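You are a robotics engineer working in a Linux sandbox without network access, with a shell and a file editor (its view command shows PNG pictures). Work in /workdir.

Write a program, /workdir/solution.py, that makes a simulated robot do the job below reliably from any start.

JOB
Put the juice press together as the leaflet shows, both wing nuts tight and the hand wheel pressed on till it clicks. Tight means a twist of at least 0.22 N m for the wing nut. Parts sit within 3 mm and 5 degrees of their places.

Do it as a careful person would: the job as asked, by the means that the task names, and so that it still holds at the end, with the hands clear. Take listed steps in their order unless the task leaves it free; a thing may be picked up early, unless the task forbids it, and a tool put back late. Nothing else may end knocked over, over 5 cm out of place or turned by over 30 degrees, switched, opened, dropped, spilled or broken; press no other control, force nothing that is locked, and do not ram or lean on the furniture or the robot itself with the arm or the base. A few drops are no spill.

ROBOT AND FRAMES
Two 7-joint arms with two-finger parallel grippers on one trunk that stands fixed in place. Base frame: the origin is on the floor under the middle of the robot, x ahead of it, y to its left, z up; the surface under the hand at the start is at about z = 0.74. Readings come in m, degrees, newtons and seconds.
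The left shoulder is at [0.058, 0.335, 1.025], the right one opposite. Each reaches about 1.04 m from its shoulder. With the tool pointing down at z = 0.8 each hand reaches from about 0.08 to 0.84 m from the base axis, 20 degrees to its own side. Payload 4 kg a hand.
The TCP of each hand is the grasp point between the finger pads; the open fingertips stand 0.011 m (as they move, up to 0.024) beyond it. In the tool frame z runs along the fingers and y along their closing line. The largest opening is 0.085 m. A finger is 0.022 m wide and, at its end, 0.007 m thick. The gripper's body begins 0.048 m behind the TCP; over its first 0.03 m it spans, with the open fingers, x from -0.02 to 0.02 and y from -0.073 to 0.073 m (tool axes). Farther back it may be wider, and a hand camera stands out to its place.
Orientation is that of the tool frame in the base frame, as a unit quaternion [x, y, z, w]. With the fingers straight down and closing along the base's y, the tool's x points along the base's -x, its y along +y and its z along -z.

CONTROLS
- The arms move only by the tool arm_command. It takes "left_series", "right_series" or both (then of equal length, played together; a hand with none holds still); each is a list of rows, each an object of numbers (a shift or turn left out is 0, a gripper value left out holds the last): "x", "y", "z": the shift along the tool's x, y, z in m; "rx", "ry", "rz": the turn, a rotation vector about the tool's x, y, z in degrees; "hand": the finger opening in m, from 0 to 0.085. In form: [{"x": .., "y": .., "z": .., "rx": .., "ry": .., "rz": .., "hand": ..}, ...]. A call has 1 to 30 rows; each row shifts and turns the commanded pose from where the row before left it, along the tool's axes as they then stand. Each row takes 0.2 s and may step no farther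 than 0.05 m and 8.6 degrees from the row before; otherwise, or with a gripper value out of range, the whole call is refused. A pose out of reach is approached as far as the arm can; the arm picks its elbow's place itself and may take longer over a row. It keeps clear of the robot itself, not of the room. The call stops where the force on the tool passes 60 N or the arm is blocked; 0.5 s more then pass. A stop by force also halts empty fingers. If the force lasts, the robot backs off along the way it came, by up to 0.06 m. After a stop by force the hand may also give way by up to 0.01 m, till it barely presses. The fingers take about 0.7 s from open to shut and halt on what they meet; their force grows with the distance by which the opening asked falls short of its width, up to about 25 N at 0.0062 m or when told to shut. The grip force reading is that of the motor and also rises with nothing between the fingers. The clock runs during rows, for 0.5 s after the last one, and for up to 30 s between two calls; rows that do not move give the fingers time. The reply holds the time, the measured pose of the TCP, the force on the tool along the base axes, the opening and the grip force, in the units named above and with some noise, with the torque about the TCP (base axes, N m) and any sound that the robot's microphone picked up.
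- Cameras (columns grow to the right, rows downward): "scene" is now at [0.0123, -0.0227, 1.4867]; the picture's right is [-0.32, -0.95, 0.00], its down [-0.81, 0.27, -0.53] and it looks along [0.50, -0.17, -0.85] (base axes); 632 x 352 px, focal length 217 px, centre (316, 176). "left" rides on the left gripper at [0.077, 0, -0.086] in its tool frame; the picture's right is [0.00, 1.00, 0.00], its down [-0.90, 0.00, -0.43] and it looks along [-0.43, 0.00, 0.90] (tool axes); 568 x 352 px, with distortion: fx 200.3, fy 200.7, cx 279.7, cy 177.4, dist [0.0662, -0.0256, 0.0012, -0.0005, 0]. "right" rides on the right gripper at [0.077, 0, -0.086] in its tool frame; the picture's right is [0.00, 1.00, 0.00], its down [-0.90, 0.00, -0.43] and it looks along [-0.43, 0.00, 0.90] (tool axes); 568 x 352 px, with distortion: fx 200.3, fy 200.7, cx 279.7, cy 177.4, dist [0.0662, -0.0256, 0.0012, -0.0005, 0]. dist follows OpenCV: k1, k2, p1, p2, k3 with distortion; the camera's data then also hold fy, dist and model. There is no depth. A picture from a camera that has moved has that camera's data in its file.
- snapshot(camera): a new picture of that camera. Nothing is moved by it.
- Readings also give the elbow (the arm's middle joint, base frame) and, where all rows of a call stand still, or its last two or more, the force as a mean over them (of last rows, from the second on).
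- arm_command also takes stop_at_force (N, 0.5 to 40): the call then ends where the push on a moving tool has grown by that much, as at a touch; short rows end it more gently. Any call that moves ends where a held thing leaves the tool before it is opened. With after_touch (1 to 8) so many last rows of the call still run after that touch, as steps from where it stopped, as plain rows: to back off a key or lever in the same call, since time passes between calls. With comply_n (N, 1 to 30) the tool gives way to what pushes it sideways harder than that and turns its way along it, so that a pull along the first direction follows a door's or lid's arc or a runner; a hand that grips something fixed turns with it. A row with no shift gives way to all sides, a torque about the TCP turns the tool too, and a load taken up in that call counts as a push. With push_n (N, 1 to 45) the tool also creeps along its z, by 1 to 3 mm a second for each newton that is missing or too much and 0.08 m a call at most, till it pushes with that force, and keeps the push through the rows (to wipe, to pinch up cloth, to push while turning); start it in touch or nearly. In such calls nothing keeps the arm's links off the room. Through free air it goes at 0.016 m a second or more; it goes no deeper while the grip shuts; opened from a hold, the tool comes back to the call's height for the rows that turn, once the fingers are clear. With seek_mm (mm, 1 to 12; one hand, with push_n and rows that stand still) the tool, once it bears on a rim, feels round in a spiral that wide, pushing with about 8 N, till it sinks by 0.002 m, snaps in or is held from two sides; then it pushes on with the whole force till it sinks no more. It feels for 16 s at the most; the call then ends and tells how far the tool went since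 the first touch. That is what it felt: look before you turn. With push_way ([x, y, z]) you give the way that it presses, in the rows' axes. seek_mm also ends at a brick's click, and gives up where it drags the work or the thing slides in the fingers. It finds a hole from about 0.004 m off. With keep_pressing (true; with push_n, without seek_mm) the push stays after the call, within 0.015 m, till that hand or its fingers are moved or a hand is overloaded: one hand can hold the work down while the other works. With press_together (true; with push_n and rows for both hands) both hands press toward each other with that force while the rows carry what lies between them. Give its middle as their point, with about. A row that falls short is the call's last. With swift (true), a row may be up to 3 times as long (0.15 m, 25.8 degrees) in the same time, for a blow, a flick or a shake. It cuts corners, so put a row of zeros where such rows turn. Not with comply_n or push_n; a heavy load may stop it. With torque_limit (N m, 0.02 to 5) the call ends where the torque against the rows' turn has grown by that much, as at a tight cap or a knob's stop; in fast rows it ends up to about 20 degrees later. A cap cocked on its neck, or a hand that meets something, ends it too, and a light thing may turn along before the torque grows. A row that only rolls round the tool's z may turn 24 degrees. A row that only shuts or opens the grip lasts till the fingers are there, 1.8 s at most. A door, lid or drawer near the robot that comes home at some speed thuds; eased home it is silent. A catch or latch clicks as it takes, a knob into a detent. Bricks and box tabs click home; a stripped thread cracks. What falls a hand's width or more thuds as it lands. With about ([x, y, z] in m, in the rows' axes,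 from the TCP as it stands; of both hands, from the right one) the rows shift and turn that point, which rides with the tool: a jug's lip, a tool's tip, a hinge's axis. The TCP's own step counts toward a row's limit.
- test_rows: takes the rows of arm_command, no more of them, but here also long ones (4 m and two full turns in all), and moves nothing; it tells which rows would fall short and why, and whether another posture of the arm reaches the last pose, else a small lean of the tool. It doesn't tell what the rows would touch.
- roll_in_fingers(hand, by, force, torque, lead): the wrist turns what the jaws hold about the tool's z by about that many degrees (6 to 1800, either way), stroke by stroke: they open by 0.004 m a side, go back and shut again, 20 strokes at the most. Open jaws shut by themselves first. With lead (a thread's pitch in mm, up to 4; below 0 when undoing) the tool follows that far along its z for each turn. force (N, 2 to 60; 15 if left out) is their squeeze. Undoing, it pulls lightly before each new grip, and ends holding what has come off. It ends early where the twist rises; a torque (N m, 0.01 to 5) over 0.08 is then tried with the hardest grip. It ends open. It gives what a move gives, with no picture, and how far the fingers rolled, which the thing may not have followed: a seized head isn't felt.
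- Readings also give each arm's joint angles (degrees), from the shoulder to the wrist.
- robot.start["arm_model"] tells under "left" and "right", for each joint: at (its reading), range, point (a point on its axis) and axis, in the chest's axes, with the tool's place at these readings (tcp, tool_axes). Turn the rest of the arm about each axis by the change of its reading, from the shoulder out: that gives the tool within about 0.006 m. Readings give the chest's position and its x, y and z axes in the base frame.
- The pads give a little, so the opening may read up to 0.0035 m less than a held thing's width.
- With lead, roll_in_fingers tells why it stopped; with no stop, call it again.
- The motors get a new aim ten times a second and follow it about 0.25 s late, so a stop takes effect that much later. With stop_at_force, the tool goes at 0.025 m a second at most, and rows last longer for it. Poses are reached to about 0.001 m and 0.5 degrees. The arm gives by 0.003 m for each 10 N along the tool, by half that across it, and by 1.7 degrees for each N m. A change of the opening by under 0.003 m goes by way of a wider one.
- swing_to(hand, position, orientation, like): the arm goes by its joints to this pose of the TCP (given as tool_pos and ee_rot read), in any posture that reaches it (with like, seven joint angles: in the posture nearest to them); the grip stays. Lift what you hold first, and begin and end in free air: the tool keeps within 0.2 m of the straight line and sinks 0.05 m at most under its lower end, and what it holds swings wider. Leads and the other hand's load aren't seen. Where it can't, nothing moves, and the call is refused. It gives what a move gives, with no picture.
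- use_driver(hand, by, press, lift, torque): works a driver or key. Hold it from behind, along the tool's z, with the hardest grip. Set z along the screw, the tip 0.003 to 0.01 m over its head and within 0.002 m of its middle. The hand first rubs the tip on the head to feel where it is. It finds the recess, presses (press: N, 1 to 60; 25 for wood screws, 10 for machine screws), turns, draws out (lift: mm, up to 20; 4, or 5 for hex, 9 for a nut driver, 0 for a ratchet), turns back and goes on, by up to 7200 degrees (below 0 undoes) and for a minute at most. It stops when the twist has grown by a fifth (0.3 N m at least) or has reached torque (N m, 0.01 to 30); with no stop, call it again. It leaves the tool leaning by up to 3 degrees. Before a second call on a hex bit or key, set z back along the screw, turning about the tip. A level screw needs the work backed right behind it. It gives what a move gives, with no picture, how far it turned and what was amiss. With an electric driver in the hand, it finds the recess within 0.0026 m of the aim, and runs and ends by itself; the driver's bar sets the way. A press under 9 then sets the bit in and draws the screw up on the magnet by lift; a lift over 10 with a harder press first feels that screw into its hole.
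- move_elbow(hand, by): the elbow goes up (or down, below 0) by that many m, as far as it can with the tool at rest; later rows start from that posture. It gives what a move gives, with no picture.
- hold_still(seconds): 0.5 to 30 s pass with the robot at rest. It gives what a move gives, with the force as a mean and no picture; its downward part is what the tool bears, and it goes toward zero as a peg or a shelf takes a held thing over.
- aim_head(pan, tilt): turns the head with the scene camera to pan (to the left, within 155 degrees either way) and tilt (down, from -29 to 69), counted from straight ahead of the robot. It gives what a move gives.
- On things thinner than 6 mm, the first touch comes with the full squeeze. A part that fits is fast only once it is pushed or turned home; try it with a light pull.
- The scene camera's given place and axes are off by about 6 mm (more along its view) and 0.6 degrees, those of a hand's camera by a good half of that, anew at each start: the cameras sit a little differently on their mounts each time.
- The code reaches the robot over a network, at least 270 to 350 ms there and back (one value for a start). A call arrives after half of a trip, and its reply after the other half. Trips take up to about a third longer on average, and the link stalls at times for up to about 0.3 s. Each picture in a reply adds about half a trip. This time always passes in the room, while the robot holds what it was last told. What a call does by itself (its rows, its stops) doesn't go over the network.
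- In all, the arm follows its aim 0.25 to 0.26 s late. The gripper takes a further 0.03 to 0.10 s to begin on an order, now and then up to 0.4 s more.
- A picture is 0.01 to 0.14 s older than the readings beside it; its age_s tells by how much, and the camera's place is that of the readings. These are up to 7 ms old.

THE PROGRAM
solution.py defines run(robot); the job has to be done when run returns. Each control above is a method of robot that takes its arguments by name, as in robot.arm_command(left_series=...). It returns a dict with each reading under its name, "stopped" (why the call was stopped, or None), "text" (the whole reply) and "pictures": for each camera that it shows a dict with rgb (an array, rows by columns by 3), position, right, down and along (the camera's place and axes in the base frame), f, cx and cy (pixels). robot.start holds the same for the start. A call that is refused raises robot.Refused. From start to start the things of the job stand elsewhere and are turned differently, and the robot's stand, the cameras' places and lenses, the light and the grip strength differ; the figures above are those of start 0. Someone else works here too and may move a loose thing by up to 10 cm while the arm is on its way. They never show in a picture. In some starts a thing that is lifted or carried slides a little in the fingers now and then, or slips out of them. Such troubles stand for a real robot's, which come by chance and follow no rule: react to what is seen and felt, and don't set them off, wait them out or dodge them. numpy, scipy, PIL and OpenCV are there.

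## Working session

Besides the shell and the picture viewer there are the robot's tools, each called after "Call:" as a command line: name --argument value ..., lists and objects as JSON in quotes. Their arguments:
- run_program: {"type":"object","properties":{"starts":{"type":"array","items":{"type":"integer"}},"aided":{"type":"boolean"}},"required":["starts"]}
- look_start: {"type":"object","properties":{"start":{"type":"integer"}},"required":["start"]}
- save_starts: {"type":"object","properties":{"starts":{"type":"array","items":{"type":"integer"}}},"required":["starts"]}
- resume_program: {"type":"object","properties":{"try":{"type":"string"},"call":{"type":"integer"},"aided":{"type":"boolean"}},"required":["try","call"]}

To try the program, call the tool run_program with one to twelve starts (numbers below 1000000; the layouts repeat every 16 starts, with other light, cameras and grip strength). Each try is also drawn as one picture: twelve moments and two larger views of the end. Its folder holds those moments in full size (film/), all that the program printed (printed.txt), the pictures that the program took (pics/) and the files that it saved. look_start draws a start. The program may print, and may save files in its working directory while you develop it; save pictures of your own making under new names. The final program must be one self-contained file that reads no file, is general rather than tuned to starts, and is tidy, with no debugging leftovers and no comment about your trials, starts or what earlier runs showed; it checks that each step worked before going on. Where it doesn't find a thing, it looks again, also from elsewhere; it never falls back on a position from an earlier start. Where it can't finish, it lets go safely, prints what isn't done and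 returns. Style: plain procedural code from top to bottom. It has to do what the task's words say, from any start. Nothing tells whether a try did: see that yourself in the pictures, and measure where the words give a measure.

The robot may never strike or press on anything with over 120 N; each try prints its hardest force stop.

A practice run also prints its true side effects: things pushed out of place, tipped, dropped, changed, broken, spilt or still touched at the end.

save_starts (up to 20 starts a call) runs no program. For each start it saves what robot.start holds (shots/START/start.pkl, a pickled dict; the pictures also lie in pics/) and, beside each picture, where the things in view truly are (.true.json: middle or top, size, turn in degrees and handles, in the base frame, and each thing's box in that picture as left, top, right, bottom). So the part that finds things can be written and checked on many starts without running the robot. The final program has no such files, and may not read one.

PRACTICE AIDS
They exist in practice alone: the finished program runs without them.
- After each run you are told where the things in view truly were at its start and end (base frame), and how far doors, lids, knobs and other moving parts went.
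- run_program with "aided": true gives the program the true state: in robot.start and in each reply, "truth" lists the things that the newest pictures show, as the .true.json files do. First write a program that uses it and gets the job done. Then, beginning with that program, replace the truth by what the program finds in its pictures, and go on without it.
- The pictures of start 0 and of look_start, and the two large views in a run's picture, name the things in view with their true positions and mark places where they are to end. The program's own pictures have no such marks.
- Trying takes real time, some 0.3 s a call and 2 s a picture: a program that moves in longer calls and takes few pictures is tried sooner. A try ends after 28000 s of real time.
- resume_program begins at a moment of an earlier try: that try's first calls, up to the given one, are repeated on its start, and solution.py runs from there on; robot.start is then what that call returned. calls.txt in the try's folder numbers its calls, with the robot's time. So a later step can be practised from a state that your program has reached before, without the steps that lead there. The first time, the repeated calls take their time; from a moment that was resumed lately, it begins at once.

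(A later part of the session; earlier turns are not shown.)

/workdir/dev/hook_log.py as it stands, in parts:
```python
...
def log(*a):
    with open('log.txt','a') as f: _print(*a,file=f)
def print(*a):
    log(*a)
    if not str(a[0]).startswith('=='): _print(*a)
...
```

Call:
run_program --starts '[33,19,22,23,24,41,28,30,31,26,20,5]' --aided true

```text
start 33: the program ran to its end; ended at 1145 s after 419 calls; force stops 0; side effects: none; picture: runs/026_start33/film.png
truly, at the start (base frame, m): drain plate middle [0.382, 0.157, 0.755], turned 49.0 degrees; juice strainer middle [0.463, 0.284, 0.757], turned 99.0 degrees; oak stave middle [0.571, 0.238, 0.802], turned -72.0 degrees; oak stave middle [0.583, 0.2, 0.802], turned -72.0 degrees; oak stave middle [0.595, 0.162, 0.802], turned -72.0 degrees; oak stave middle [0.607, 0.124, 0.802], turned -72.0 degrees; oak stave middle [0.62, 0.086, 0.802], turned -72.0 degrees; oak stave middle [0.632, 0.047, 0.802], turned -72.0 degrees; oak stave middle [0.637, 0.259, 0.802], turned -72.0 degrees; oak stave middle [0.65, 0.221, 0.802], turned -72.0 degrees; oak stave middle [0.662, 0.183, 0.802], turned -72.0 degrees; oak stave middle [0.674, 0.145, 0.802], turned -72.0 degrees; oak stave middle [0.686, 0.107, 0.802], turned -72.0 degrees; oak stave middle [0.699, 0.069, 0.802], turned -72.0 degrees; basket hoop middle [0.406, -0.276, 0.749], turned -8.0 degrees; press head middle [0.642, -0.483, 0.798], turned -138.0 degrees
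truly, at the end (base frame, m): drain plate middle [0.519, -0.111, 0.783], turned 29.0 degrees; juice strainer middle [0.463, 0.284, 0.757], turned 99.0 degrees; oak stave middle [0.52, -0.048, 0.818], turned -180.0 degrees; oak stave middle [0.583, 0.2, 0.802], turned -72.0 degrees; oak stave middle [0.595, 0.162, 0.802], turned -72.0 degrees; oak stave middle [0.573, -0.141, 0.818], turned -120.0 degrees; oak stave middle [0.489, -0.164, 0.818], turned -30.0 degrees; oak stave middle [0.551, -0.164, 0.818], turned -150.0 degrees; oak stave middle [0.52, -0.172, 0.818], turned -180.0 degrees; oak stave middle [0.649, 0.221, 0.802], turned -71.0 degrees; oak stave middle [0.662, 0.183, 0.802], turned -72.0 degrees; oak stave middle [0.674, 0.145, 0.802], turned -72.0 degrees; oak stave middle [0.686, 0.107, 0.802], turned -72.0 degrees; oak stave middle [0.466, -0.141, 0.818], turned -60.0 degrees; basket hoop middle [0.406, -0.276, 0.749], turned -8.0 degrees; press head middle [0.642, -0.483, 0.798], turned -138.0 degrees
TROUBLE no hand can get at the stave

start 19: the program ran to its end; ended at 1356 s after 498 calls; force stops 0; side effects: none; picture: runs/026_start19/film.png
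truly, at the start (base frame, m): drain plate middle [0.29, 0.117, 0.755], turned -132.0 degrees; juice strainer middle [0.451, 0.253, 0.757], turned -177.0 degrees; oak stave middle [0.576, 0.127, 0.802], turned -95.0 degrees; oak stave middle [0.573, 0.087, 0.802], turned -95.0 degrees; oak stave middle [0.57, 0.047, 0.802], turned -95.0 degrees; oak stave middle [0.567, 0.008, 0.802], turned -95.0 degrees; oak stave middle [0.563, -0.032, 0.802], turned -95.0 degrees; oak stave middle [0.56, -0.072, 0.802], turned -95.0 degrees; oak stave middle [0.646, 0.122, 0.802], turned -95.0 degrees; oak stave middle [0.643, 0.082, 0.802], turned -95.0 degrees; oak stave middle [0.64, 0.042, 0.802], turned -95.0 degrees; oak stave middle [0.636, 0.002, 0.802], turned -95.0 degrees; oak stave middle [0.633, -0.038, 0.802], turned -95.0 degrees; oak stave middle [0.63, -0.078, 0.802], turned -95.0 degrees; basket hoop middle [0.35, -0.36, 0.749], turned -87.0 degrees; press head middle [0.565, -0.476, 0.798], turned 66.0 degrees
truly, at the end (base frame, m): drain plate middle [0.47, -0.209, 0.783], turned -178.0 degrees; juice strainer middle [0.451, 0.253, 0.757], turned -177.0 degrees; oak stave middle [0.576, 0.129, 0.802], turned -94.0 degrees; oak stave middle [0.532, -0.21, 0.818], turned -89.0 degrees; oak stave middle [0.501, -0.264, 0.818], turned -150.0 degrees; oak stave middle [0.439, -0.264, 0.818], turned -29.0 degrees; oak stave middle [0.523, -0.241, 0.818], turned 60.0 degrees; oak stave middle [0.47, -0.272, 0.818], turned 0.0 degrees; oak stave middle [0.652, 0.124, 0.802], turned -94.0 degrees; oak stave middle [0.647, 0.084, 0.802], turned -94.0 degrees; oak stave middle [0.641, 0.044, 0.802], turned -94.0 degrees; oak stave middle [0.638, 0.004, 0.802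], turned -94.0 degrees; oak stave middle [0.417, -0.241, 0.818], turned 120.0 degrees; oak stave middle [0.47, -0.148, 0.818], turned 0.0 degrees; basket hoop middle [0.35, -0.36, 0.749], turned -87.0 degrees; press head middle [0.565, -0.476, 0.798], turned 66.0 degrees

start 22: the program ran to its end; ended at 454 s after 168 calls; force stops 0; side effects: none; picture: runs/026_start22/film.png
truly, at the start (base frame, m): drain plate middle [0.62, 0.213, 0.755], turned -165.0 degrees; juice strainer middle [0.453, 0.129, 0.757], turned -174.0 degrees; oak stave middle [0.564, 0.037, 0.802], turned -83.0 degrees; oak stave middle [0.568, -0.002, 0.802], turned -83.0 degrees; oak stave middle [0.573, -0.042, 0.802], turned -83.0 degrees; oak stave middle [0.578, -0.082, 0.802], turned -83.0 degrees; oak stave middle [0.583, -0.122, 0.802], turned -83.0 degrees; oak stave middle [0.587, -0.161, 0.802], turned -83.0 degrees; oak stave middle [0.633, 0.046, 0.802], turned -83.0 degrees; oak stave middle [0.638, 0.006, 0.802], turned -83.0 degrees; oak stave middle [0.643, -0.034, 0.802], turned -83.0 degrees; oak stave middle [0.647, -0.074, 0.802], turned -83.0 degrees; oak stave middle [0.652, -0.113, 0.802], turned -83.0 degrees; oak stave middle [0.657, -0.153, 0.802], turned -83.0 degrees; basket hoop middle [0.389, -0.413, 0.749], turned -162.0 degrees; press head middle [0.491, -0.642, 0.798], turned 8.0 degrees
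truly, at the end (base frame, m): drain plate middle [0.521, -0.26, 0.783], turned 164.0 degrees; juice strainer middle [0.453, 0.129, 0.757], turned -174.0 degrees; oak stave middle [0.551, -0.313, 0.818], turned -150.0 degrees; oak stave middle [0.489, -0.313, 0.818], turned 150.0 degrees; oak stave middle [0.573, -0.291, 0.818], turned -120.0 degrees; oak stave middle [0.578, -0.082, 0.802], turned -83.0 degrees; oak stave middle [0.583, -0.122, 0.802], turned -82.0 degrees; oak stave middle [0.52, -0.322, 0.818], turned 0.0 degrees; oak stave middle [0.633, 0.045, 0.802], turned -83.0 degrees; oak stave middle [0.638, 0.006, 0.802], turned -83.0 degrees; oak stave middle [0.626, -0.072, 0.802], turned -82.0 degrees; oak stave middle [0.647, -0.074, 0.802], turned -83.0 degrees; oak stave middle [0.652, -0.113, 0.802], turned -84.0 degrees; oak stave middle [0.52, -0.198, 0.818], turned 0.0 degrees; basket hoop middle [0.389, -0.413, 0.749], turned -162.0 degrees; press head middle [0.491, -0.642, 0.798], turned 8.0 degrees
TROUBLE the stave is not to be seen

start 23: the program ran to its end; ended at 482 s after 175 calls; force stops 0; side effects: none; picture: runs/026_start23/film.png
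truly, at the start (base frame, m): drain plate middle [0.329, 0.086, 0.755], turned 97.0 degrees; juice strainer middle [0.346, -0.102, 0.757], turned 177.0 degrees; oak stave middle [0.446, 0.168, 0.802], turned -90.0 degrees; oak stave middle [0.446, 0.128, 0.802], turned -90.0 degrees; oak stave middle [0.446, 0.088, 0.802], turned -90.0 degrees; oak stave middle [0.446, 0.048, 0.802], turned -90.0 degrees; oak stave middle [0.446, 0.008, 0.802], turned -90.0 degrees; oak stave middle [0.445, -0.032, 0.802], turned -90.0 degrees; oak stave middle [0.516, 0.168, 0.802], turned -90.0 degrees; oak stave middle [0.516, 0.128, 0.802], turned -90.0 degrees; oak stave middle [0.516, 0.088, 0.802], turned -90.0 degrees; oak stave middle [0.516, 0.048, 0.802], turned -90.0 degrees; oak stave middle [0.516, 0.008, 0.802], turned -90.0 degrees; oak stave middle [0.515, -0.032, 0.802], turned -90.0 degrees; basket hoop middle [0.375, -0.383, 0.749], turned -43.0 degrees; press head middle [0.565, -0.614, 0.798], turned 0.0 degrees
truly, at the end (base frame, m): drain plate middle [0.471, -0.211, 0.783], turned 52.0 degrees; juice strainer middle [0.346, -0.102, 0.757], turned 177.0 degrees; oak stave middle [0.502, -0.264, 0.818], turned -150.0 degrees; oak stave middle [0.439, -0.263, 0.818], turned 150.0 degrees; oak stave middle [0.524, -0.242, 0.818], turned -120.0 degrees; oak stave middle [0.486, -0.057, 0.757], turned -155.0 degrees; oak stave middle [0.446, 0.008, 0.802], turned -90.0 degrees; oak stave middle [0.446, -0.033, 0.802], turned -90.0 degrees; oak stave middle [0.47, -0.148, 0.818], turned 180.0 degrees; oak stave middle [0.417, -0.241, 0.818], turned -60.0 degrees; oak stave middle [0.517, 0.087, 0.802], turned -90.0 degrees; oak stave middle [0.516, 0.047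, 0.802], turned -90.0 degrees; oak stave middle [0.516, 0.007, 0.802], turned -91.0 degrees; oak stave middle [0.47, -0.272, 0.818], turned 0.0 degrees; basket hoop middle [0.375, -0.383, 0.749], turned -43.0 degrees; press head middle [0.565, -0.614, 0.798], turned 0.0 degrees
TROUBLE the stave is not to be seen

start 24: the program ran to its end; ended at 1151 s after 427 calls; force stops 0; side effects: none; picture: runs/026_start24/film.png
truly, at the start (base frame, m): drain plate middle [0.328, -0.13, 0.755], turned 36.0 degrees; juice strainer middle [0.369, 0.114, 0.757], turned 19.0 degrees; oak stave middle [0.444, 0.19, 0.802], turned -89.0 degrees; oak stave middle [0.445, 0.15, 0.802], turned -89.0 degrees; oak stave middle [0.445, 0.11, 0.802], turned -89.0 degrees; oak stave middle [0.446, 0.07, 0.802], turned -89.0 degrees; oak stave middle [0.447, 0.03, 0.802], turned -89.0 degrees; oak stave middle [0.448, -0.01, 0.802], turned -89.0 degrees; oak stave middle [0.514, 0.191, 0.802], turned -89.0 degrees; oak stave middle [0.515, 0.151, 0.802], turned -89.0 degrees; oak stave middle [0.515, 0.111, 0.802], turned -89.0 degrees; oak stave middle [0.516, 0.071, 0.802], turned -89.0 degrees; oak stave middle [0.517, 0.031, 0.802], turned -89.0 degrees; oak stave middle [0.518, -0.009, 0.802], turned -89.0 degrees; basket hoop middle [0.321, -0.505, 0.749], turned 81.0 degrees; press head middle [0.582, -0.501, 0.798], turned 84.0 degrees
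truly, at the end (base frame, m): drain plate middle [0.472, -0.21, 0.783], turned 6.0 degrees; juice strainer middle [0.369, 0.114, 0.757], turned 19.0 degrees; oak stave middle [0.501, -0.264, 0.818], turned 30.0 degrees; oak stave middle [0.439, -0.264, 0.818], turned 150.0 degrees; oak stave middle [0.517, -0.008, 0.802], turned 91.0 degrees; oak stave middle [0.416, -0.241, 0.818], turned -60.0 degrees; oak stave middle [0.441, 0.029, 0.802], turned -89.0 degrees; oak stave middle [0.447, -0.01, 0.802], turned -89.0 degrees; oak stave middle [0.47, -0.148, 0.818], turned -179.0 degrees; oak stave middle [0.514, 0.151, 0.802], turned -89.0 degrees; oak stave middle [0.524, -0.24, 0.818], turned -120.0 degrees; oak stave middle [0.516, 0.072, 0.802], turned -89.0 degrees; oak stave middle [0.516, 0.032, 0.802], turned -90.0 degrees; oak stave middle [0.47, -0.271, 0.818], turned 0.0 degrees; basket hoop middle [0.321, -0.505, 0.749], turned 81.0 degrees; press head middle [0.582, -0.501, 0.798], turned 84.0 degrees
TROUBLE no hand can get at the stave

start 41: the program ran to its end; ended at 476 s after 164 calls; force stops 0; side effects: none; picture: runs/026_start41/film.png
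truly, at the start (base frame, m): drain plate middle [0.352, 0.107, 0.755], turned 139.0 degrees; juice strainer middle [0.491, 0.323, 0.757], turned 164.0 degrees; oak stave middle [0.489, 0.245, 0.802], turned -87.0 degrees; oak stave middle [0.491, 0.205, 0.802], turned -87.0 degrees; oak stave middle [0.494, 0.165, 0.802], turned -87.0 degrees; oak stave middle [0.496, 0.125, 0.802], turned -87.0 degrees; oak stave middle [0.498, 0.085, 0.802], turned -87.0 degrees; oak stave middle [0.5, 0.045, 0.802], turned -87.0 degrees; oak stave middle [0.559, 0.249, 0.802], turned -87.0 degrees; oak stave middle [0.561, 0.209, 0.802], turned -87.0 degrees; oak stave middle [0.563, 0.169, 0.802], turned -87.0 degrees; oak stave middle [0.566, 0.129, 0.802], turned -87.0 degrees; oak stave middle [0.568, 0.089, 0.802], turned -87.0 degrees; oak stave middle [0.57, 0.049, 0.802], turned -87.0 degrees; basket hoop middle [0.367, -0.394, 0.749], turned -94.0 degrees; press head middle [0.561, -0.526, 0.798], turned -80.0 degrees
truly, at the end (base frame, m): drain plate middle [0.518, -0.158, 0.783], turned 96.0 degrees; juice strainer middle [0.491, 0.323, 0.757], turned 164.0 degrees; oak stave middle [0.52, -0.098, 0.818], turned -180.0 degrees; oak stave middle [0.492, 0.205, 0.802], turned -87.0 degrees; oak stave middle [0.551, -0.213, 0.818], turned -150.0 degrees; oak stave middle [0.489, -0.213, 0.818], turned 150.0 degrees; oak stave middle [0.498, 0.085, 0.802], turned -87.0 degrees; oak stave middle [0.52, -0.222, 0.818], turned 180.0 degrees; oak stave middle [0.559, 0.249, 0.802], turned -87.0 degrees; oak stave middle [0.561, 0.209, 0.802], turned -87.0 degrees; oak stave middle [0.564, 0.169, 0.802], turned -87.0 degrees; oak stave middle [0.566, 0.129, 0.802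], turned -87.0 degrees; oak stave middle [0.568, 0.089, 0.802], turned -87.0 degrees; oak stave middle [0.571, 0.049, 0.802], turned -87.0 degrees; basket hoop middle [0.367, -0.394, 0.749], turned -94.0 degrees; press head middle [0.561, -0.526, 0.798], turned -80.0 degrees
TROUBLE no hand can get at the stave

start 28: the program ran to its end; ended at 1119 s after 403 calls; force stops 0; side effects: none; picture: runs/026_start28/film.png
truly, at the start (base frame, m): drain plate middle [0.287, 0.222, 0.755], turned -117.0 degrees; juice strainer middle [0.292, -0.121, 0.757], turned 13.0 degrees; oak stave middle [0.44, 0.184, 0.802], turned -102.0 degrees; oak stave middle [0.431, 0.145, 0.802], turned -102.0 degrees; oak stave middle [0.423, 0.106, 0.802], turned -102.0 degrees; oak stave middle [0.414, 0.067, 0.802], turned -102.0 degrees; oak stave middle [0.406, 0.028, 0.802], turned -102.0 degrees; oak stave middle [0.397, -0.011, 0.802], turned -102.0 degrees; oak stave middle [0.508, 0.17, 0.802], turned -102.0 degrees; oak stave middle [0.5, 0.13, 0.802], turned -102.0 degrees; oak stave middle [0.491, 0.091, 0.802], turned -102.0 degrees; oak stave middle [0.483, 0.052, 0.802], turned -102.0 degrees; oak stave middle [0.474, 0.013, 0.802], turned -102.0 degrees; oak stave middle [0.466, -0.026, 0.802], turned -102.0 degrees; basket hoop middle [0.305, -0.366, 0.749], turned -126.0 degrees; press head middle [0.508, -0.525, 0.798], turned -95.0 degrees
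truly, at the end (base frame, m): drain plate middle [0.472, -0.209, 0.783], turned -177.0 degrees; juice strainer middle [0.292, -0.121, 0.757], turned 13.0 degrees; oak stave middle [0.501, -0.264, 0.818], turned -150.0 degrees; oak stave middle [0.439, -0.264, 0.818], turned 150.0 degrees; oak stave middle [0.348, 0.107, 0.745], turned -117.0 degrees; oak stave middle [0.42, 0.065, 0.802], turned -102.0 degrees; oak stave middle [0.406, 0.027, 0.802], turned -102.0 degrees; oak stave middle [0.397, -0.012, 0.802], turned -102.0 degrees; oak stave middle [0.509, 0.168, 0.802], turned -102.0 degrees; oak stave middle [0.5, 0.129, 0.802], turned -102.0 degrees; oak stave middle [0.491, 0.09, 0.802], turned -102.0 degrees; oak stave middle [0.483, 0.051, 0.802], turned -101.0 degrees; oak stave middle [0.47, -0.272, 0.818], turned 0.0 degrees; oak stave middle [0.47, -0.148, 0.818], turned -1.0 degrees; basket hoop middle [0.305, -0.366, 0.749], turned -126.0 degrees; press head middle [0.508, -0.525, 0.798], turned -95.0 degrees
TROUBLE the right hand does not get out of the way

start 30: the program ran to its end; ended at 1337 s after 477 calls; force stops 0; side effects: none; picture: runs/026_start30/film.png
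truly, at the start (base frame, m): drain plate middle [0.359, 0.036, 0.755], turned -79.0 degrees; juice strainer middle [0.318, -0.172, 0.757], turned -175.0 degrees; oak stave middle [0.462, 0.239, 0.802], turned -87.0 degrees; oak stave middle [0.464, 0.199, 0.802], turned -87.0 degrees; oak stave middle [0.467, 0.159, 0.802], turned -87.0 degrees; oak stave middle [0.469, 0.119, 0.802], turned -87.0 degrees; oak stave middle [0.471, 0.079, 0.802], turned -87.0 degrees; oak stave middle [0.473, 0.039, 0.802], turned -87.0 degrees; oak stave middle [0.532, 0.243, 0.802], turned -87.0 degrees; oak stave middle [0.534, 0.203, 0.802], turned -87.0 degrees; oak stave middle [0.537, 0.163, 0.802], turned -87.0 degrees; oak stave middle [0.539, 0.123, 0.802], turned -87.0 degrees; oak stave middle [0.541, 0.083, 0.802], turned -87.0 degrees; oak stave middle [0.543, 0.043, 0.802], turned -87.0 degrees; basket hoop middle [0.371, -0.429, 0.749], turned 123.0 degrees; press head middle [0.597, -0.364, 0.798], turned -83.0 degrees
truly, at the end (base frame, m): drain plate middle [0.472, -0.211, 0.783], turned -123.0 degrees; juice strainer middle [0.317, -0.173, 0.757], turned -175.0 degrees; oak stave middle [0.463, 0.239, 0.802], turned -87.0 degrees; oak stave middle [0.465, 0.199, 0.802], turned -87.0 degrees; oak stave middle [0.501, -0.264, 0.818], turned -150.0 degrees; oak stave middle [0.439, -0.264, 0.818], turned 150.0 degrees; oak stave middle [0.524, -0.241, 0.818], turned -120.0 degrees; oak stave middle [0.417, -0.241, 0.818], turned -60.0 degrees; oak stave middle [0.47, -0.148, 0.818], turned -180.0 degrees; oak stave middle [0.535, 0.202, 0.802], turned -86.0 degrees; oak stave middle [0.541, 0.163, 0.802], turned -87.0 degrees; oak stave middle [0.532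, -0.21, 0.818], turned -90.0 degrees; oak stave middle [0.408, -0.21, 0.818], turned 90.0 degrees; oak stave middle [0.47, -0.272, 0.818], turned 0.0 degrees; basket hoop middle [0.371, -0.429, 0.749], turned 123.0 degrees; press head middle [0.597, -0.364, 0.798], turned -83.0 degrees

start 31: the program ran to its end; ended at 1177 s after 432 calls; force stops 0; side effects: none; picture: runs/026_start31/film.png
truly, at the start (base frame, m): drain plate middle [0.34, 0.135, 0.755], turned -122.0 degrees; juice strainer middle [0.353, -0.197, 0.757], turned -64.0 degrees; oak stave middle [0.477, 0.182, 0.802], turned -58.0 degrees; oak stave middle [0.498, 0.148, 0.802], turned -58.0 degrees; oak stave middle [0.52, 0.114, 0.802], turned -58.0 degrees; oak stave middle [0.541, 0.08, 0.802], turned -58.0 degrees; oak stave middle [0.562, 0.046, 0.802], turned -58.0 degrees; oak stave middle [0.583, 0.012, 0.802], turned -58.0 degrees; oak stave middle [0.537, 0.219, 0.802], turned -58.0 degrees; oak stave middle [0.558, 0.185, 0.802], turned -58.0 degrees; oak stave middle [0.579, 0.151, 0.802], turned -58.0 degrees; oak stave middle [0.6, 0.117, 0.802], turned -58.0 degrees; oak stave middle [0.621, 0.083, 0.802], turned -58.0 degrees; oak stave middle [0.643, 0.049, 0.802], turned -58.0 degrees; basket hoop middle [0.351, -0.36, 0.749], turned 161.0 degrees; press head middle [0.656, -0.527, 0.798], turned 142.0 degrees
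truly, at the end (base frame, m): drain plate middle [0.471, -0.16, 0.783], turned -152.0 degrees; juice strainer middle [0.353, -0.197, 0.757], turned -64.0 degrees; oak stave middle [0.482, 0.181, 0.802], turned -55.0 degrees; oak stave middle [0.499, -0.211, 0.818], turned -150.0 degrees; oak stave middle [0.524, -0.192, 0.818], turned 60.0 degrees; oak stave middle [0.532, -0.16, 0.818], turned -90.0 degrees; oak stave middle [0.417, -0.191, 0.818], turned -60.0 degrees; oak stave middle [0.439, -0.213, 0.818], turned -30.0 degrees; oak stave middle [0.47, -0.222, 0.818], turned 180.0 degrees; oak stave middle [0.47, -0.098, 0.818], turned -179.0 degrees; oak stave middle [0.585, 0.155, 0.802], turned -55.0 degrees; oak stave middle [0.608, 0.122, 0.802], turned -56.0 degrees; oak stave middle [0.63, 0.089, 0.802], turned -56.0 degrees; oak stave middle [0.653, 0.056, 0.802], turned -55.0 degrees; basket hoop middle [0.351, -0.36, 0.749], turned 161.0 degrees; press head middle [0.671, -0.548, 0.798], turned 144.0 degrees

start 26: the program ran to its end; ended at 1184 s after 407 calls; force stops 0; side effects: none; picture: runs/026_start26/film.png
truly, at the start (base frame, m): drain plate middle [0.41, 0.078, 0.755], turned 168.0 degrees; juice strainer middle [0.547, 0.245, 0.757], turned -12.0 degrees; oak stave middle [0.573, 0.124, 0.802], turned -77.0 degrees; oak stave middle [0.582, 0.085, 0.802], turned -77.0 degrees; oak stave middle [0.591, 0.046, 0.802], turned -77.0 degrees; oak stave middle [0.6, 0.007, 0.802], turned -77.0 degrees; oak stave middle [0.609, -0.032, 0.802], turned -77.0 degrees; oak stave middle [0.618, -0.071, 0.802], turned -77.0 degrees; oak stave middle [0.641, 0.139, 0.802], turned -77.0 degrees; oak stave middle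 [0.65, 0.101, 0.802], turned -77.0 degrees; oak stave middle [0.659, 0.062, 0.802], turned -77.0 degrees; oak stave middle [0.668, 0.023, 0.802], turned -77.0 degrees; oak stave middle [0.677, -0.016, 0.802], turned -77.0 degrees; oak stave middle [0.686, -0.055, 0.802], turned -77.0 degrees; basket hoop middle [0.438, -0.352, 0.749], turned -4.0 degrees; press head middle [0.662, -0.302, 0.798], turned 66.0 degrees
truly, at the end (base frame, m): drain plate middle [0.57, -0.209, 0.783], turned 138.0 degrees; juice strainer middle [0.547, 0.245, 0.757], turned -12.0 degrees; oak stave middle [0.572, 0.124, 0.802], turned -77.0 degrees; oak stave middle [0.581, 0.085, 0.802], turned -77.0 degrees; oak stave middle [0.601, -0.263, 0.818], turned -150.0 degrees; oak stave middle [0.589, -0.023, 0.788], turned -94.0 degrees; oak stave middle [0.614, -0.031, 0.802], turned -77.0 degrees; oak stave middle [0.57, -0.272, 0.818], turned -180.0 degrees; oak stave middle [0.641, 0.139, 0.802], turned -77.0 degrees; oak stave middle [0.65, 0.1, 0.802], turned -77.0 degrees; oak stave middle [0.659, 0.061, 0.802], turned -77.0 degrees; oak stave middle [0.668, 0.022, 0.802], turned -77.0 degrees; oak stave middle [0.677, -0.016, 0.802], turned -78.0 degrees; oak stave middle [0.57, -0.148, 0.818], turned 0.0 degrees; basket hoop middle [0.438, -0.352, 0.749], turned -4.0 degrees; press head middle [0.662, -0.302, 0.798], turned 66.0 degrees
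TROUBLE the stave is not to be seen

start 20: the program ran to its end; ended at 1767 s after 568 calls; force stops 0; side effects: none; picture: runs/026_start20/film.png
truly, at the start (base frame, m): drain plate middle [0.407, 0.215, 0.755], turned 27.0 degrees; juice strainer middle [0.444, -0.144, 0.757], turned 153.0 degrees; oak stave middle [0.525, 0.183, 0.802], turned -82.0 degrees; oak stave middle [0.531, 0.143, 0.802], turned -82.0 degrees; oak stave middle [0.537, 0.103, 0.802], turned -82.0 degrees; oak stave middle [0.543, 0.064, 0.802], turned -82.0 degrees; oak stave middle [0.548, 0.024, 0.802], turned -82.0 degrees; oak stave middle [0.554, -0.015, 0.802], turned -82.0 degrees; oak stave middle [0.594, 0.193, 0.802], turned -82.0 degrees; oak stave middle [0.6, 0.153, 0.802], turned -82.0 degrees; oak stave middle [0.606, 0.114, 0.802], turned -82.0 degrees; oak stave middle [0.612, 0.074, 0.802], turned -82.0 degrees; oak stave middle [0.618, 0.035, 0.802], turned -82.0 degrees; oak stave middle [0.624, -0.005, 0.802], turned -82.0 degrees; basket hoop middle [0.578, -0.643, 0.749], turned 116.0 degrees; press head middle [0.647, -0.342, 0.798], turned -63.0 degrees
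truly, at the end (base frame, m): drain plate middle [0.573, -0.209, 0.783], turned -24.0 degrees; juice strainer middle [0.444, -0.144, 0.757], turned 153.0 degrees; oak stave middle [0.526, 0.182, 0.802], turned -82.0 degrees; oak stave middle [0.556, -0.215, 0.786], turned 11.0 degrees; oak stave middle [0.601, -0.264, 0.818], turned -150.0 degrees; oak stave middle [0.539, -0.263, 0.818], turned 150.0 degrees; oak stave middle [0.624, -0.241, 0.818], turned -120.0 degrees; oak stave middle [0.571, -0.275, 0.818], turned 0.0 degrees; oak stave middle [0.595, 0.193, 0.802], turned -81.0 degrees; oak stave middle [0.601, 0.153, 0.802], turned -81.0 degrees; oak stave middle [0.607, 0.114, 0.802], turned -81.0 degrees; oak stave middle [0.613, 0.074, 0.802], turned -81.0 degrees; oak stave middle [0.618, 0.034, 0.802], turned -82.0 degrees; oak stave middle [0.57, -0.148, 0.818], turned 0.0 degrees; basket hoop middle [0.578, -0.643, 0.749], turned 116.0 degrees; press head middle [0.701, -0.499, 0.798], turned -63.0 degrees
TROUBLE the stave is not to be seen

start 5: the program ran to its end; ended at 941 s after 344 calls; force stops 0; side effects: none; picture: runs/026_start5/film.png
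truly, at the start (base frame, m): drain plate middle [0.514, 0.016, 0.755], turned -146.0 degrees; juice strainer middle [0.408, -0.151, 0.757], turned 47.0 degrees; oak stave middle [0.654, 0.087, 0.802], turned -96.0 degrees; oak stave middle [0.65, 0.047, 0.802], turned -96.0 degrees; oak stave middle [0.645, 0.008, 0.802], turned -96.0 degrees; oak stave middle [0.641, -0.032, 0.802], turned -96.0 degrees; oak stave middle [0.636, -0.072, 0.802], turned -96.0 degrees; oak stave middle [0.632, -0.112, 0.802], turned -96.0 degrees; oak stave middle [0.724, 0.079, 0.802], turned -96.0 degrees; oak stave middle [0.719, 0.04, 0.802], turned -96.0 degrees; oak stave middle [0.715, 0.0, 0.802], turned -96.0 degrees; oak stave middle [0.71, -0.04, 0.802], turned -96.0 degrees; oak stave middle [0.706, -0.08, 0.802], turned -96.0 degrees; oak stave middle [0.701, -0.119, 0.802], turned -96.0 degrees; basket hoop middle [0.418, -0.484, 0.749], turned 102.0 degrees; press head middle [0.62, -0.561, 0.798], turned -70.0 degrees
truly, at the end (base frame, m): drain plate middle [0.573, -0.26, 0.783], turned -178.0 degrees; juice strainer middle [0.408, -0.151, 0.757], turned 47.0 degrees; oak stave middle [0.656, 0.091, 0.803], turned -97.0 degrees; oak stave middle [0.651, 0.059, 0.808], turned -97.0 degrees; oak stave middle [0.624, -0.291, 0.818], turned 60.0 degrees; oak stave middle [0.601, -0.314, 0.818], turned 30.0 degrees; oak stave middle [0.54, -0.313, 0.818], turned 150.0 degrees; oak stave middle [0.57, -0.322, 0.818], turned 0.0 degrees; oak stave middle [0.725, 0.079, 0.802], turned -97.0 degrees; oak stave middle [0.72, 0.039, 0.802], turned -97.0 degrees; oak stave middle [0.716, 0.0, 0.802], turned -97.0 degrees; oak stave middle [0.711, -0.04, 0.802], turned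 -97.0 degrees; oak stave middle [0.707, -0.08, 0.802], turned -98.0 degrees; oak stave middle [0.57, -0.198, 0.818], turned 0.0 degrees; basket hoop middle [0.418, -0.484, 0.749], turned 102.0 degrees; press head middle [0.62, -0.561, 0.798], turned -70.0 degrees
TROUBLE no hand can get at the stave
```

```bash
cd /workdir; ls -d runs/* | tail -12
```

```text
runs/026_start19
runs/026_start20
runs/026_start22
runs/026_start23
runs/026_start24
runs/026_start26
runs/026_start28
runs/026_start30
runs/026_start31
runs/026_start33
runs/026_start41
runs/026_start5
```

```bash
cd /workdir; cat > dev/ds.sh <<'E'
#!/bin/bash
# ds.sh run : one line per event of a drop test
grep -h '^==\|dropped\|TRUE\|# found\|# plan\|TROUBLE\|^look_for\|left the tool' /workdir/runs/$1/log.txt | python3 -c "
import sys,re
for l in sys.stdin:
    n=lambda s:[float(x) for x in re.findall(r'-?\d+\.?\d*(?:e-?\d+)?',s)]
    if l.startswith('=='): print('\n'+l.split()[1],end=' ')
    elif 'dropped' in l: v=n(l); print(f'DROP{v[0]:.0f}/{v[1]:.0f}',end=' ')
    elif 'left the tool' in l: print('(lost)',end=' ')
    elif l.startswith('look_for'): print('L'+l.split('[')[1].split(']')[0],end='')
    elif '# found' in l: v=n(l); print(f'(tip{(v[4]**2+v[5]**2)**.5:.0f} z{(v[3]-.74)*1000:.0f})',end=' ')
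    elif 'TRUE' in l: v=n(l.split('err')[1]); c=n(l.split('TRUE')[1]); print(f'T[{c[0]:.3f},{c[1]:.3f},{c[2]:.3f}]e{sum(x*x for x in v)**.5:.0f}',end=' ')
    elif '# plan' in l: print('>'+re.search(r'(left|right) cost',l)[1][0]+('p' if 'span 0 ' in l else 'r' if 'to None' in l else 'd'),end=' ')
    else: print(l.strip(),end=' ')
print()
" | grep -v '^\[[0-9]*\] >.d $' | grep -v '^$'
E
chmod +x dev/ds.sh; for s in 33 19 22 23 24 41 28 30 31 26 20 5; do echo "#### $s"; dev/ds.sh 026_start$s | cut -c1-700; done
```

```text
#### 33
[25] >ld DROP4/21 L38(tip90 z12) T[0.529,0.268,0.752]e1 >lr L74(tip0 z0) T[0.500,0.352,0.790]e0 >ld 
[103] >rd DROP5/16 L112(tip0 z0) T[0.611,-0.006,0.790]e1 >rd 
[148] >ld DROP12/14 L157(tip90 z5) T[0.312,-0.025,0.745]e1 >lr L191(tip0 z0) T[0.400,0.050,0.790]e0 >ld 
[217] >rd DROP16/20 L227(tip96 z50) T[0.539,-0.087,0.785]e1 >rr L263(tip0 z0) T[0.700,-0.050,0.790]e1 >rd 
[291] >ld DROP10/15 L302(tip90 z50) T[0.470,-0.071,0.789]e1 >rr L336(tip0 z0) T[0.400,0.048,0.790]e1 >rd 
[370] >ld DROP1/12 L378(tip90 z8) T[0.686,0.107,0.802]e86 TROUBLE no hand can get at the stave 
#### 19
[42] >rd DROP5/14 L49(tip90 z8) T[0.501,-0.049,0.745]e3 T[0.569,-0.033,0.802]e88 >rr L84(tip0 z0) T[0.452,0.050,0.790]e1 T[0.569,-0.033,0.802]e144 >rd 
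[115] >rd DROP15/20 L123(tip82 z40) T[0.430,-0.204,0.787]e1 T[0.569,-0.033,0.802]e221 >rr L161(tip90 z5) T[0.489,-0.023,0.745]e1 T[0.569,-0.033,0.802]e99 >rr L191(tip0 z0) T[0.450,0.001,0.790]e1 T[0.569,-0.033,0.802]e123 >rd 
[219] >rd DROP3/12 L232(tip90 z12) T[0.583,-0.153,0.752]e0 >lr L263(tip0 z0) T[0.449,0.000,0.790]e1 >rd 
[292] >rd DROP10/14 L300(tip90 z45) T[0.385,-0.223,0.785]e1 >rr L331(tip0 z0) T[0.451,0.049,0.790]e0 >rd 
[366] >rd DROP1/14 L373(tip55 z29) T[0.611,0.098,0.798]e1 T[0.653,0.123,0.802]e48 >lr L445(tip90 z5) T[0.680,0.235,0.745]e0 T[0.652,0.124,0.802]e128 >lr L469(tip0 z0) T[0.649,0.249,0.790]e1 T[0.652,0.124,0.802]e126 >ld 
#### 22
[85] >rd DROP4/15 L92T[0.626,-0.072,0.802]e42 TROUBLE the stave is not to be seen 
#### 23
[92] >rd DROP8/13 L99T[0.486,-0.057,0.757]e120 TROUBLE the stave is not to be seen 
#### 24
[63] >rd DROP8/16 L72(tip90 z5) T[0.562,-0.114,0.745]e0 >rr L108(tip0 z0) T[0.599,0.000,0.790]e1 >rd 
[137] >rd DROP11/14 L144(tip94 z55) T[0.503,-0.267,0.818]e48 T[0.466,-0.227,0.791]e21 >rd >rd >rr L222(tip0 z0) T[0.600,-0.300,0.790]e1 >rd 
[253] >rd DROP7/16 L260(tip0 z0) T[0.520,-0.067,0.790]e1 >rd 
[299] >rd DROP3/16 L306(tip90 z5) T[0.601,0.130,0.745]e1 >lr L341(tip0 z0) T[0.650,0.102,0.790]e1 >rd 
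[371] >rd DROP0/13 L379(tip90 z9) T[0.441,0.029,0.802]e184 TROUBLE no hand can get at the stave 
#### 41
[16] >rd (lost) L25(tip0 z0) T[0.459,-0.059,0.790]e1 >ld 
[99] >rd DROP0/13 L107(tip91 z8) T[0.498,0.085,0.802]e82 TROUBLE no hand can get at the stave 
#### 28
[14] >rd L27(tip0 z12) T[0.474,0.013,0.802]e1 >rd DROP6/18 L79(tip0 z0) T[0.508,-0.067,0.790]e1 >rd 
[118] >rd DROP9/18 L125(tip0 z0) T[0.407,-0.092,0.790]e1 >rd 
[154] >rd DROP0/19 L162(tip0 z12) T[0.441,0.183,0.802]e0 >rd 
[220] >rd DROP10/20 L228(tip0 z0) T[0.433,-0.095,0.790]e1 >ld 
[269] >rd DROP3/16 L279(tip90 z5) T[0.372,0.178,0.745]e1 >rr L333(tip90 z5) T[0.342,0.112,0.745]e1 >rr L362(tip98 z18) T[0.363,0.147,0.751]e1 >rr L395T[0.363,0.147,0.751]e1 TROUBLE the right hand does not get out of the way 
#### 30
[57] >rd DROP14/22 L64(tip115 z48) T[0.351,-0.159,0.766]e2 >lr L103(tip0 z0) T[0.350,-0.100,0.790]e1 >rd 
[136] >rd DROP10/15 L143(tip90 z5) T[0.605,-0.063,0.745]e0 >lr L180(tip0 z0) T[0.600,-0.050,0.790]e1 >rd 
[210] >rd DROP6/13 L217(tip90 z5) T[0.372,-0.091,0.745]e1 >lr L260(tip90 z5) T[0.380,-0.060,0.745]e1 >rr L297(tip0 z0) T[0.349,0.049,0.790]e1 >rd 
[330] >rd DROP1/16 L337(tip68 z4) T[0.579,0.131,0.763]e1 >rr L374(tip0 z0) T[0.650,0.150,0.790]e1 >ld 
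[401] >ld DROP3/14 L408(tip67 z3) T[0.437,0.025,0.763]e1 >lr L445(tip0 z0) T[0.349,0.001,0.790]e1 >ld 
#### 31
[54] >ld (lost) L61(tip90 z12) T[0.532,-0.036,0.752]e1 >rr L123(tip0 z0) T[0.650,-0.051,0.790]e1 >rd (lost) L151(tip90 z5) T[0.589,-0.042,0.745]e1 >rr L177(tip0 z0) T[0.651,-0.049,0.790]e1 >rd 
[209] >rd DROP14/18 L217(tip90 z5) T[0.499,-0.211,0.818]e161 T[0.585,-0.325,0.745]e0 >rr L257(tip0 z0) T[0.499,-0.211,0.818]e209 T[0.651,-0.351,0.790]e1 >rd 
[286] >ld DROP3/13 L294(tip90 z12) T[0.499,-0.211,0.818]e231 T[0.496,0.011,0.752]e1 >rr L328(tip0 z0) T[0.499,-0.211,0.818]e224 T[0.651,-0.049,0.790]e1 >rd 
[358] >rd DROP8/13 L365(tip90 z12) T[0.499,-0.211,0.818]e175 T[0.611,-0.094,0.752]e0 >lr L404(tip0 z0) T[0.499,-0.211,0.818]e175 T[0.598,-0.351,0.790]e1 >rd 
#### 26
[18] >rd DROP12/14 L30(tip89 z24) T[0.482,-0.313,0.763]e2 >lr L66(tip0 z0) T[0.454,-0.098,0.790]e1 >rd 
[93] >rd DROP8/14 L103(tip91 z8) T[0.664,-0.123,0.745]e3 >rr L143(tip90 z7) T[0.500,0.050,0.745]e2 >rr L169(tip0 z0) T[0.500,0.049,0.790]e1 >rd 
[201] >rd DROP9/15 L209(tip90 z5) T[0.731,-0.122,0.745]e1 >rr L245(tip0 z0) T[0.500,0.050,0.790]e1 >rd 
[274] >rd DROP5/22 L282(tip0 z0) T[0.589,-0.023,0.788]e15 T[0.614,-0.031,0.802]e43 >rd L333T[0.589,-0.023,0.788]e15 T[0.614,-0.031,0.802]e43 TROUBLE the stave is not to be seen 
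#### 20
>rd L4(tip0 z0) T[0.686,-0.403,0.798]e1 >rd 
[114] >rd DROP14/17 L121(tip90 z50) T[0.552,-0.217,0.787]e4 >rr L172(tip90 z6) T[0.556,-0.215,0.786]e201 >lp L250(tip90 z6) T[0.556,-0.215,0.786]e201 >lp L295(tip91 z7) T[0.556,-0.215,0.786]e201 >lp L343(tip90 z6) T[0.556,-0.215,0.786]e201 >lp L390(tip90 z6) T[0.556,-0.215,0.786]e201 >lp L467(tip90 z6) T[0.556,-0.215,0.786]e201 >lp L514T[0.556,-0.215,0.786]e201 TROUBLE the stave is not to be seen 
#### 5
[39] >rd DROP8/14 L46(tip64 z4) T[0.700,-0.279,0.766]e1 >rr L81(tip0 z0) T[0.700,-0.352,0.790]e1 >rd 
[109] >rd DROP8/19 L116(tip90 z5) T[0.713,-0.190,0.745]e1 >rr L151(tip0 z0) T[0.551,0.050,0.790]e1 >rd 
[188] >rd DROP7/14 L195(tip90 z5) T[0.712,-0.200,0.745]e0 >rr L230(tip0 z0) T[0.552,0.049,0.790]e1 >rd 
[264] >rd DROP1/24 L271(tip91 z12) T[0.656,0.091,0.803]e74 T[0.651,0.059,0.808]e61 TROUBLE no hand can get at the stave 
```

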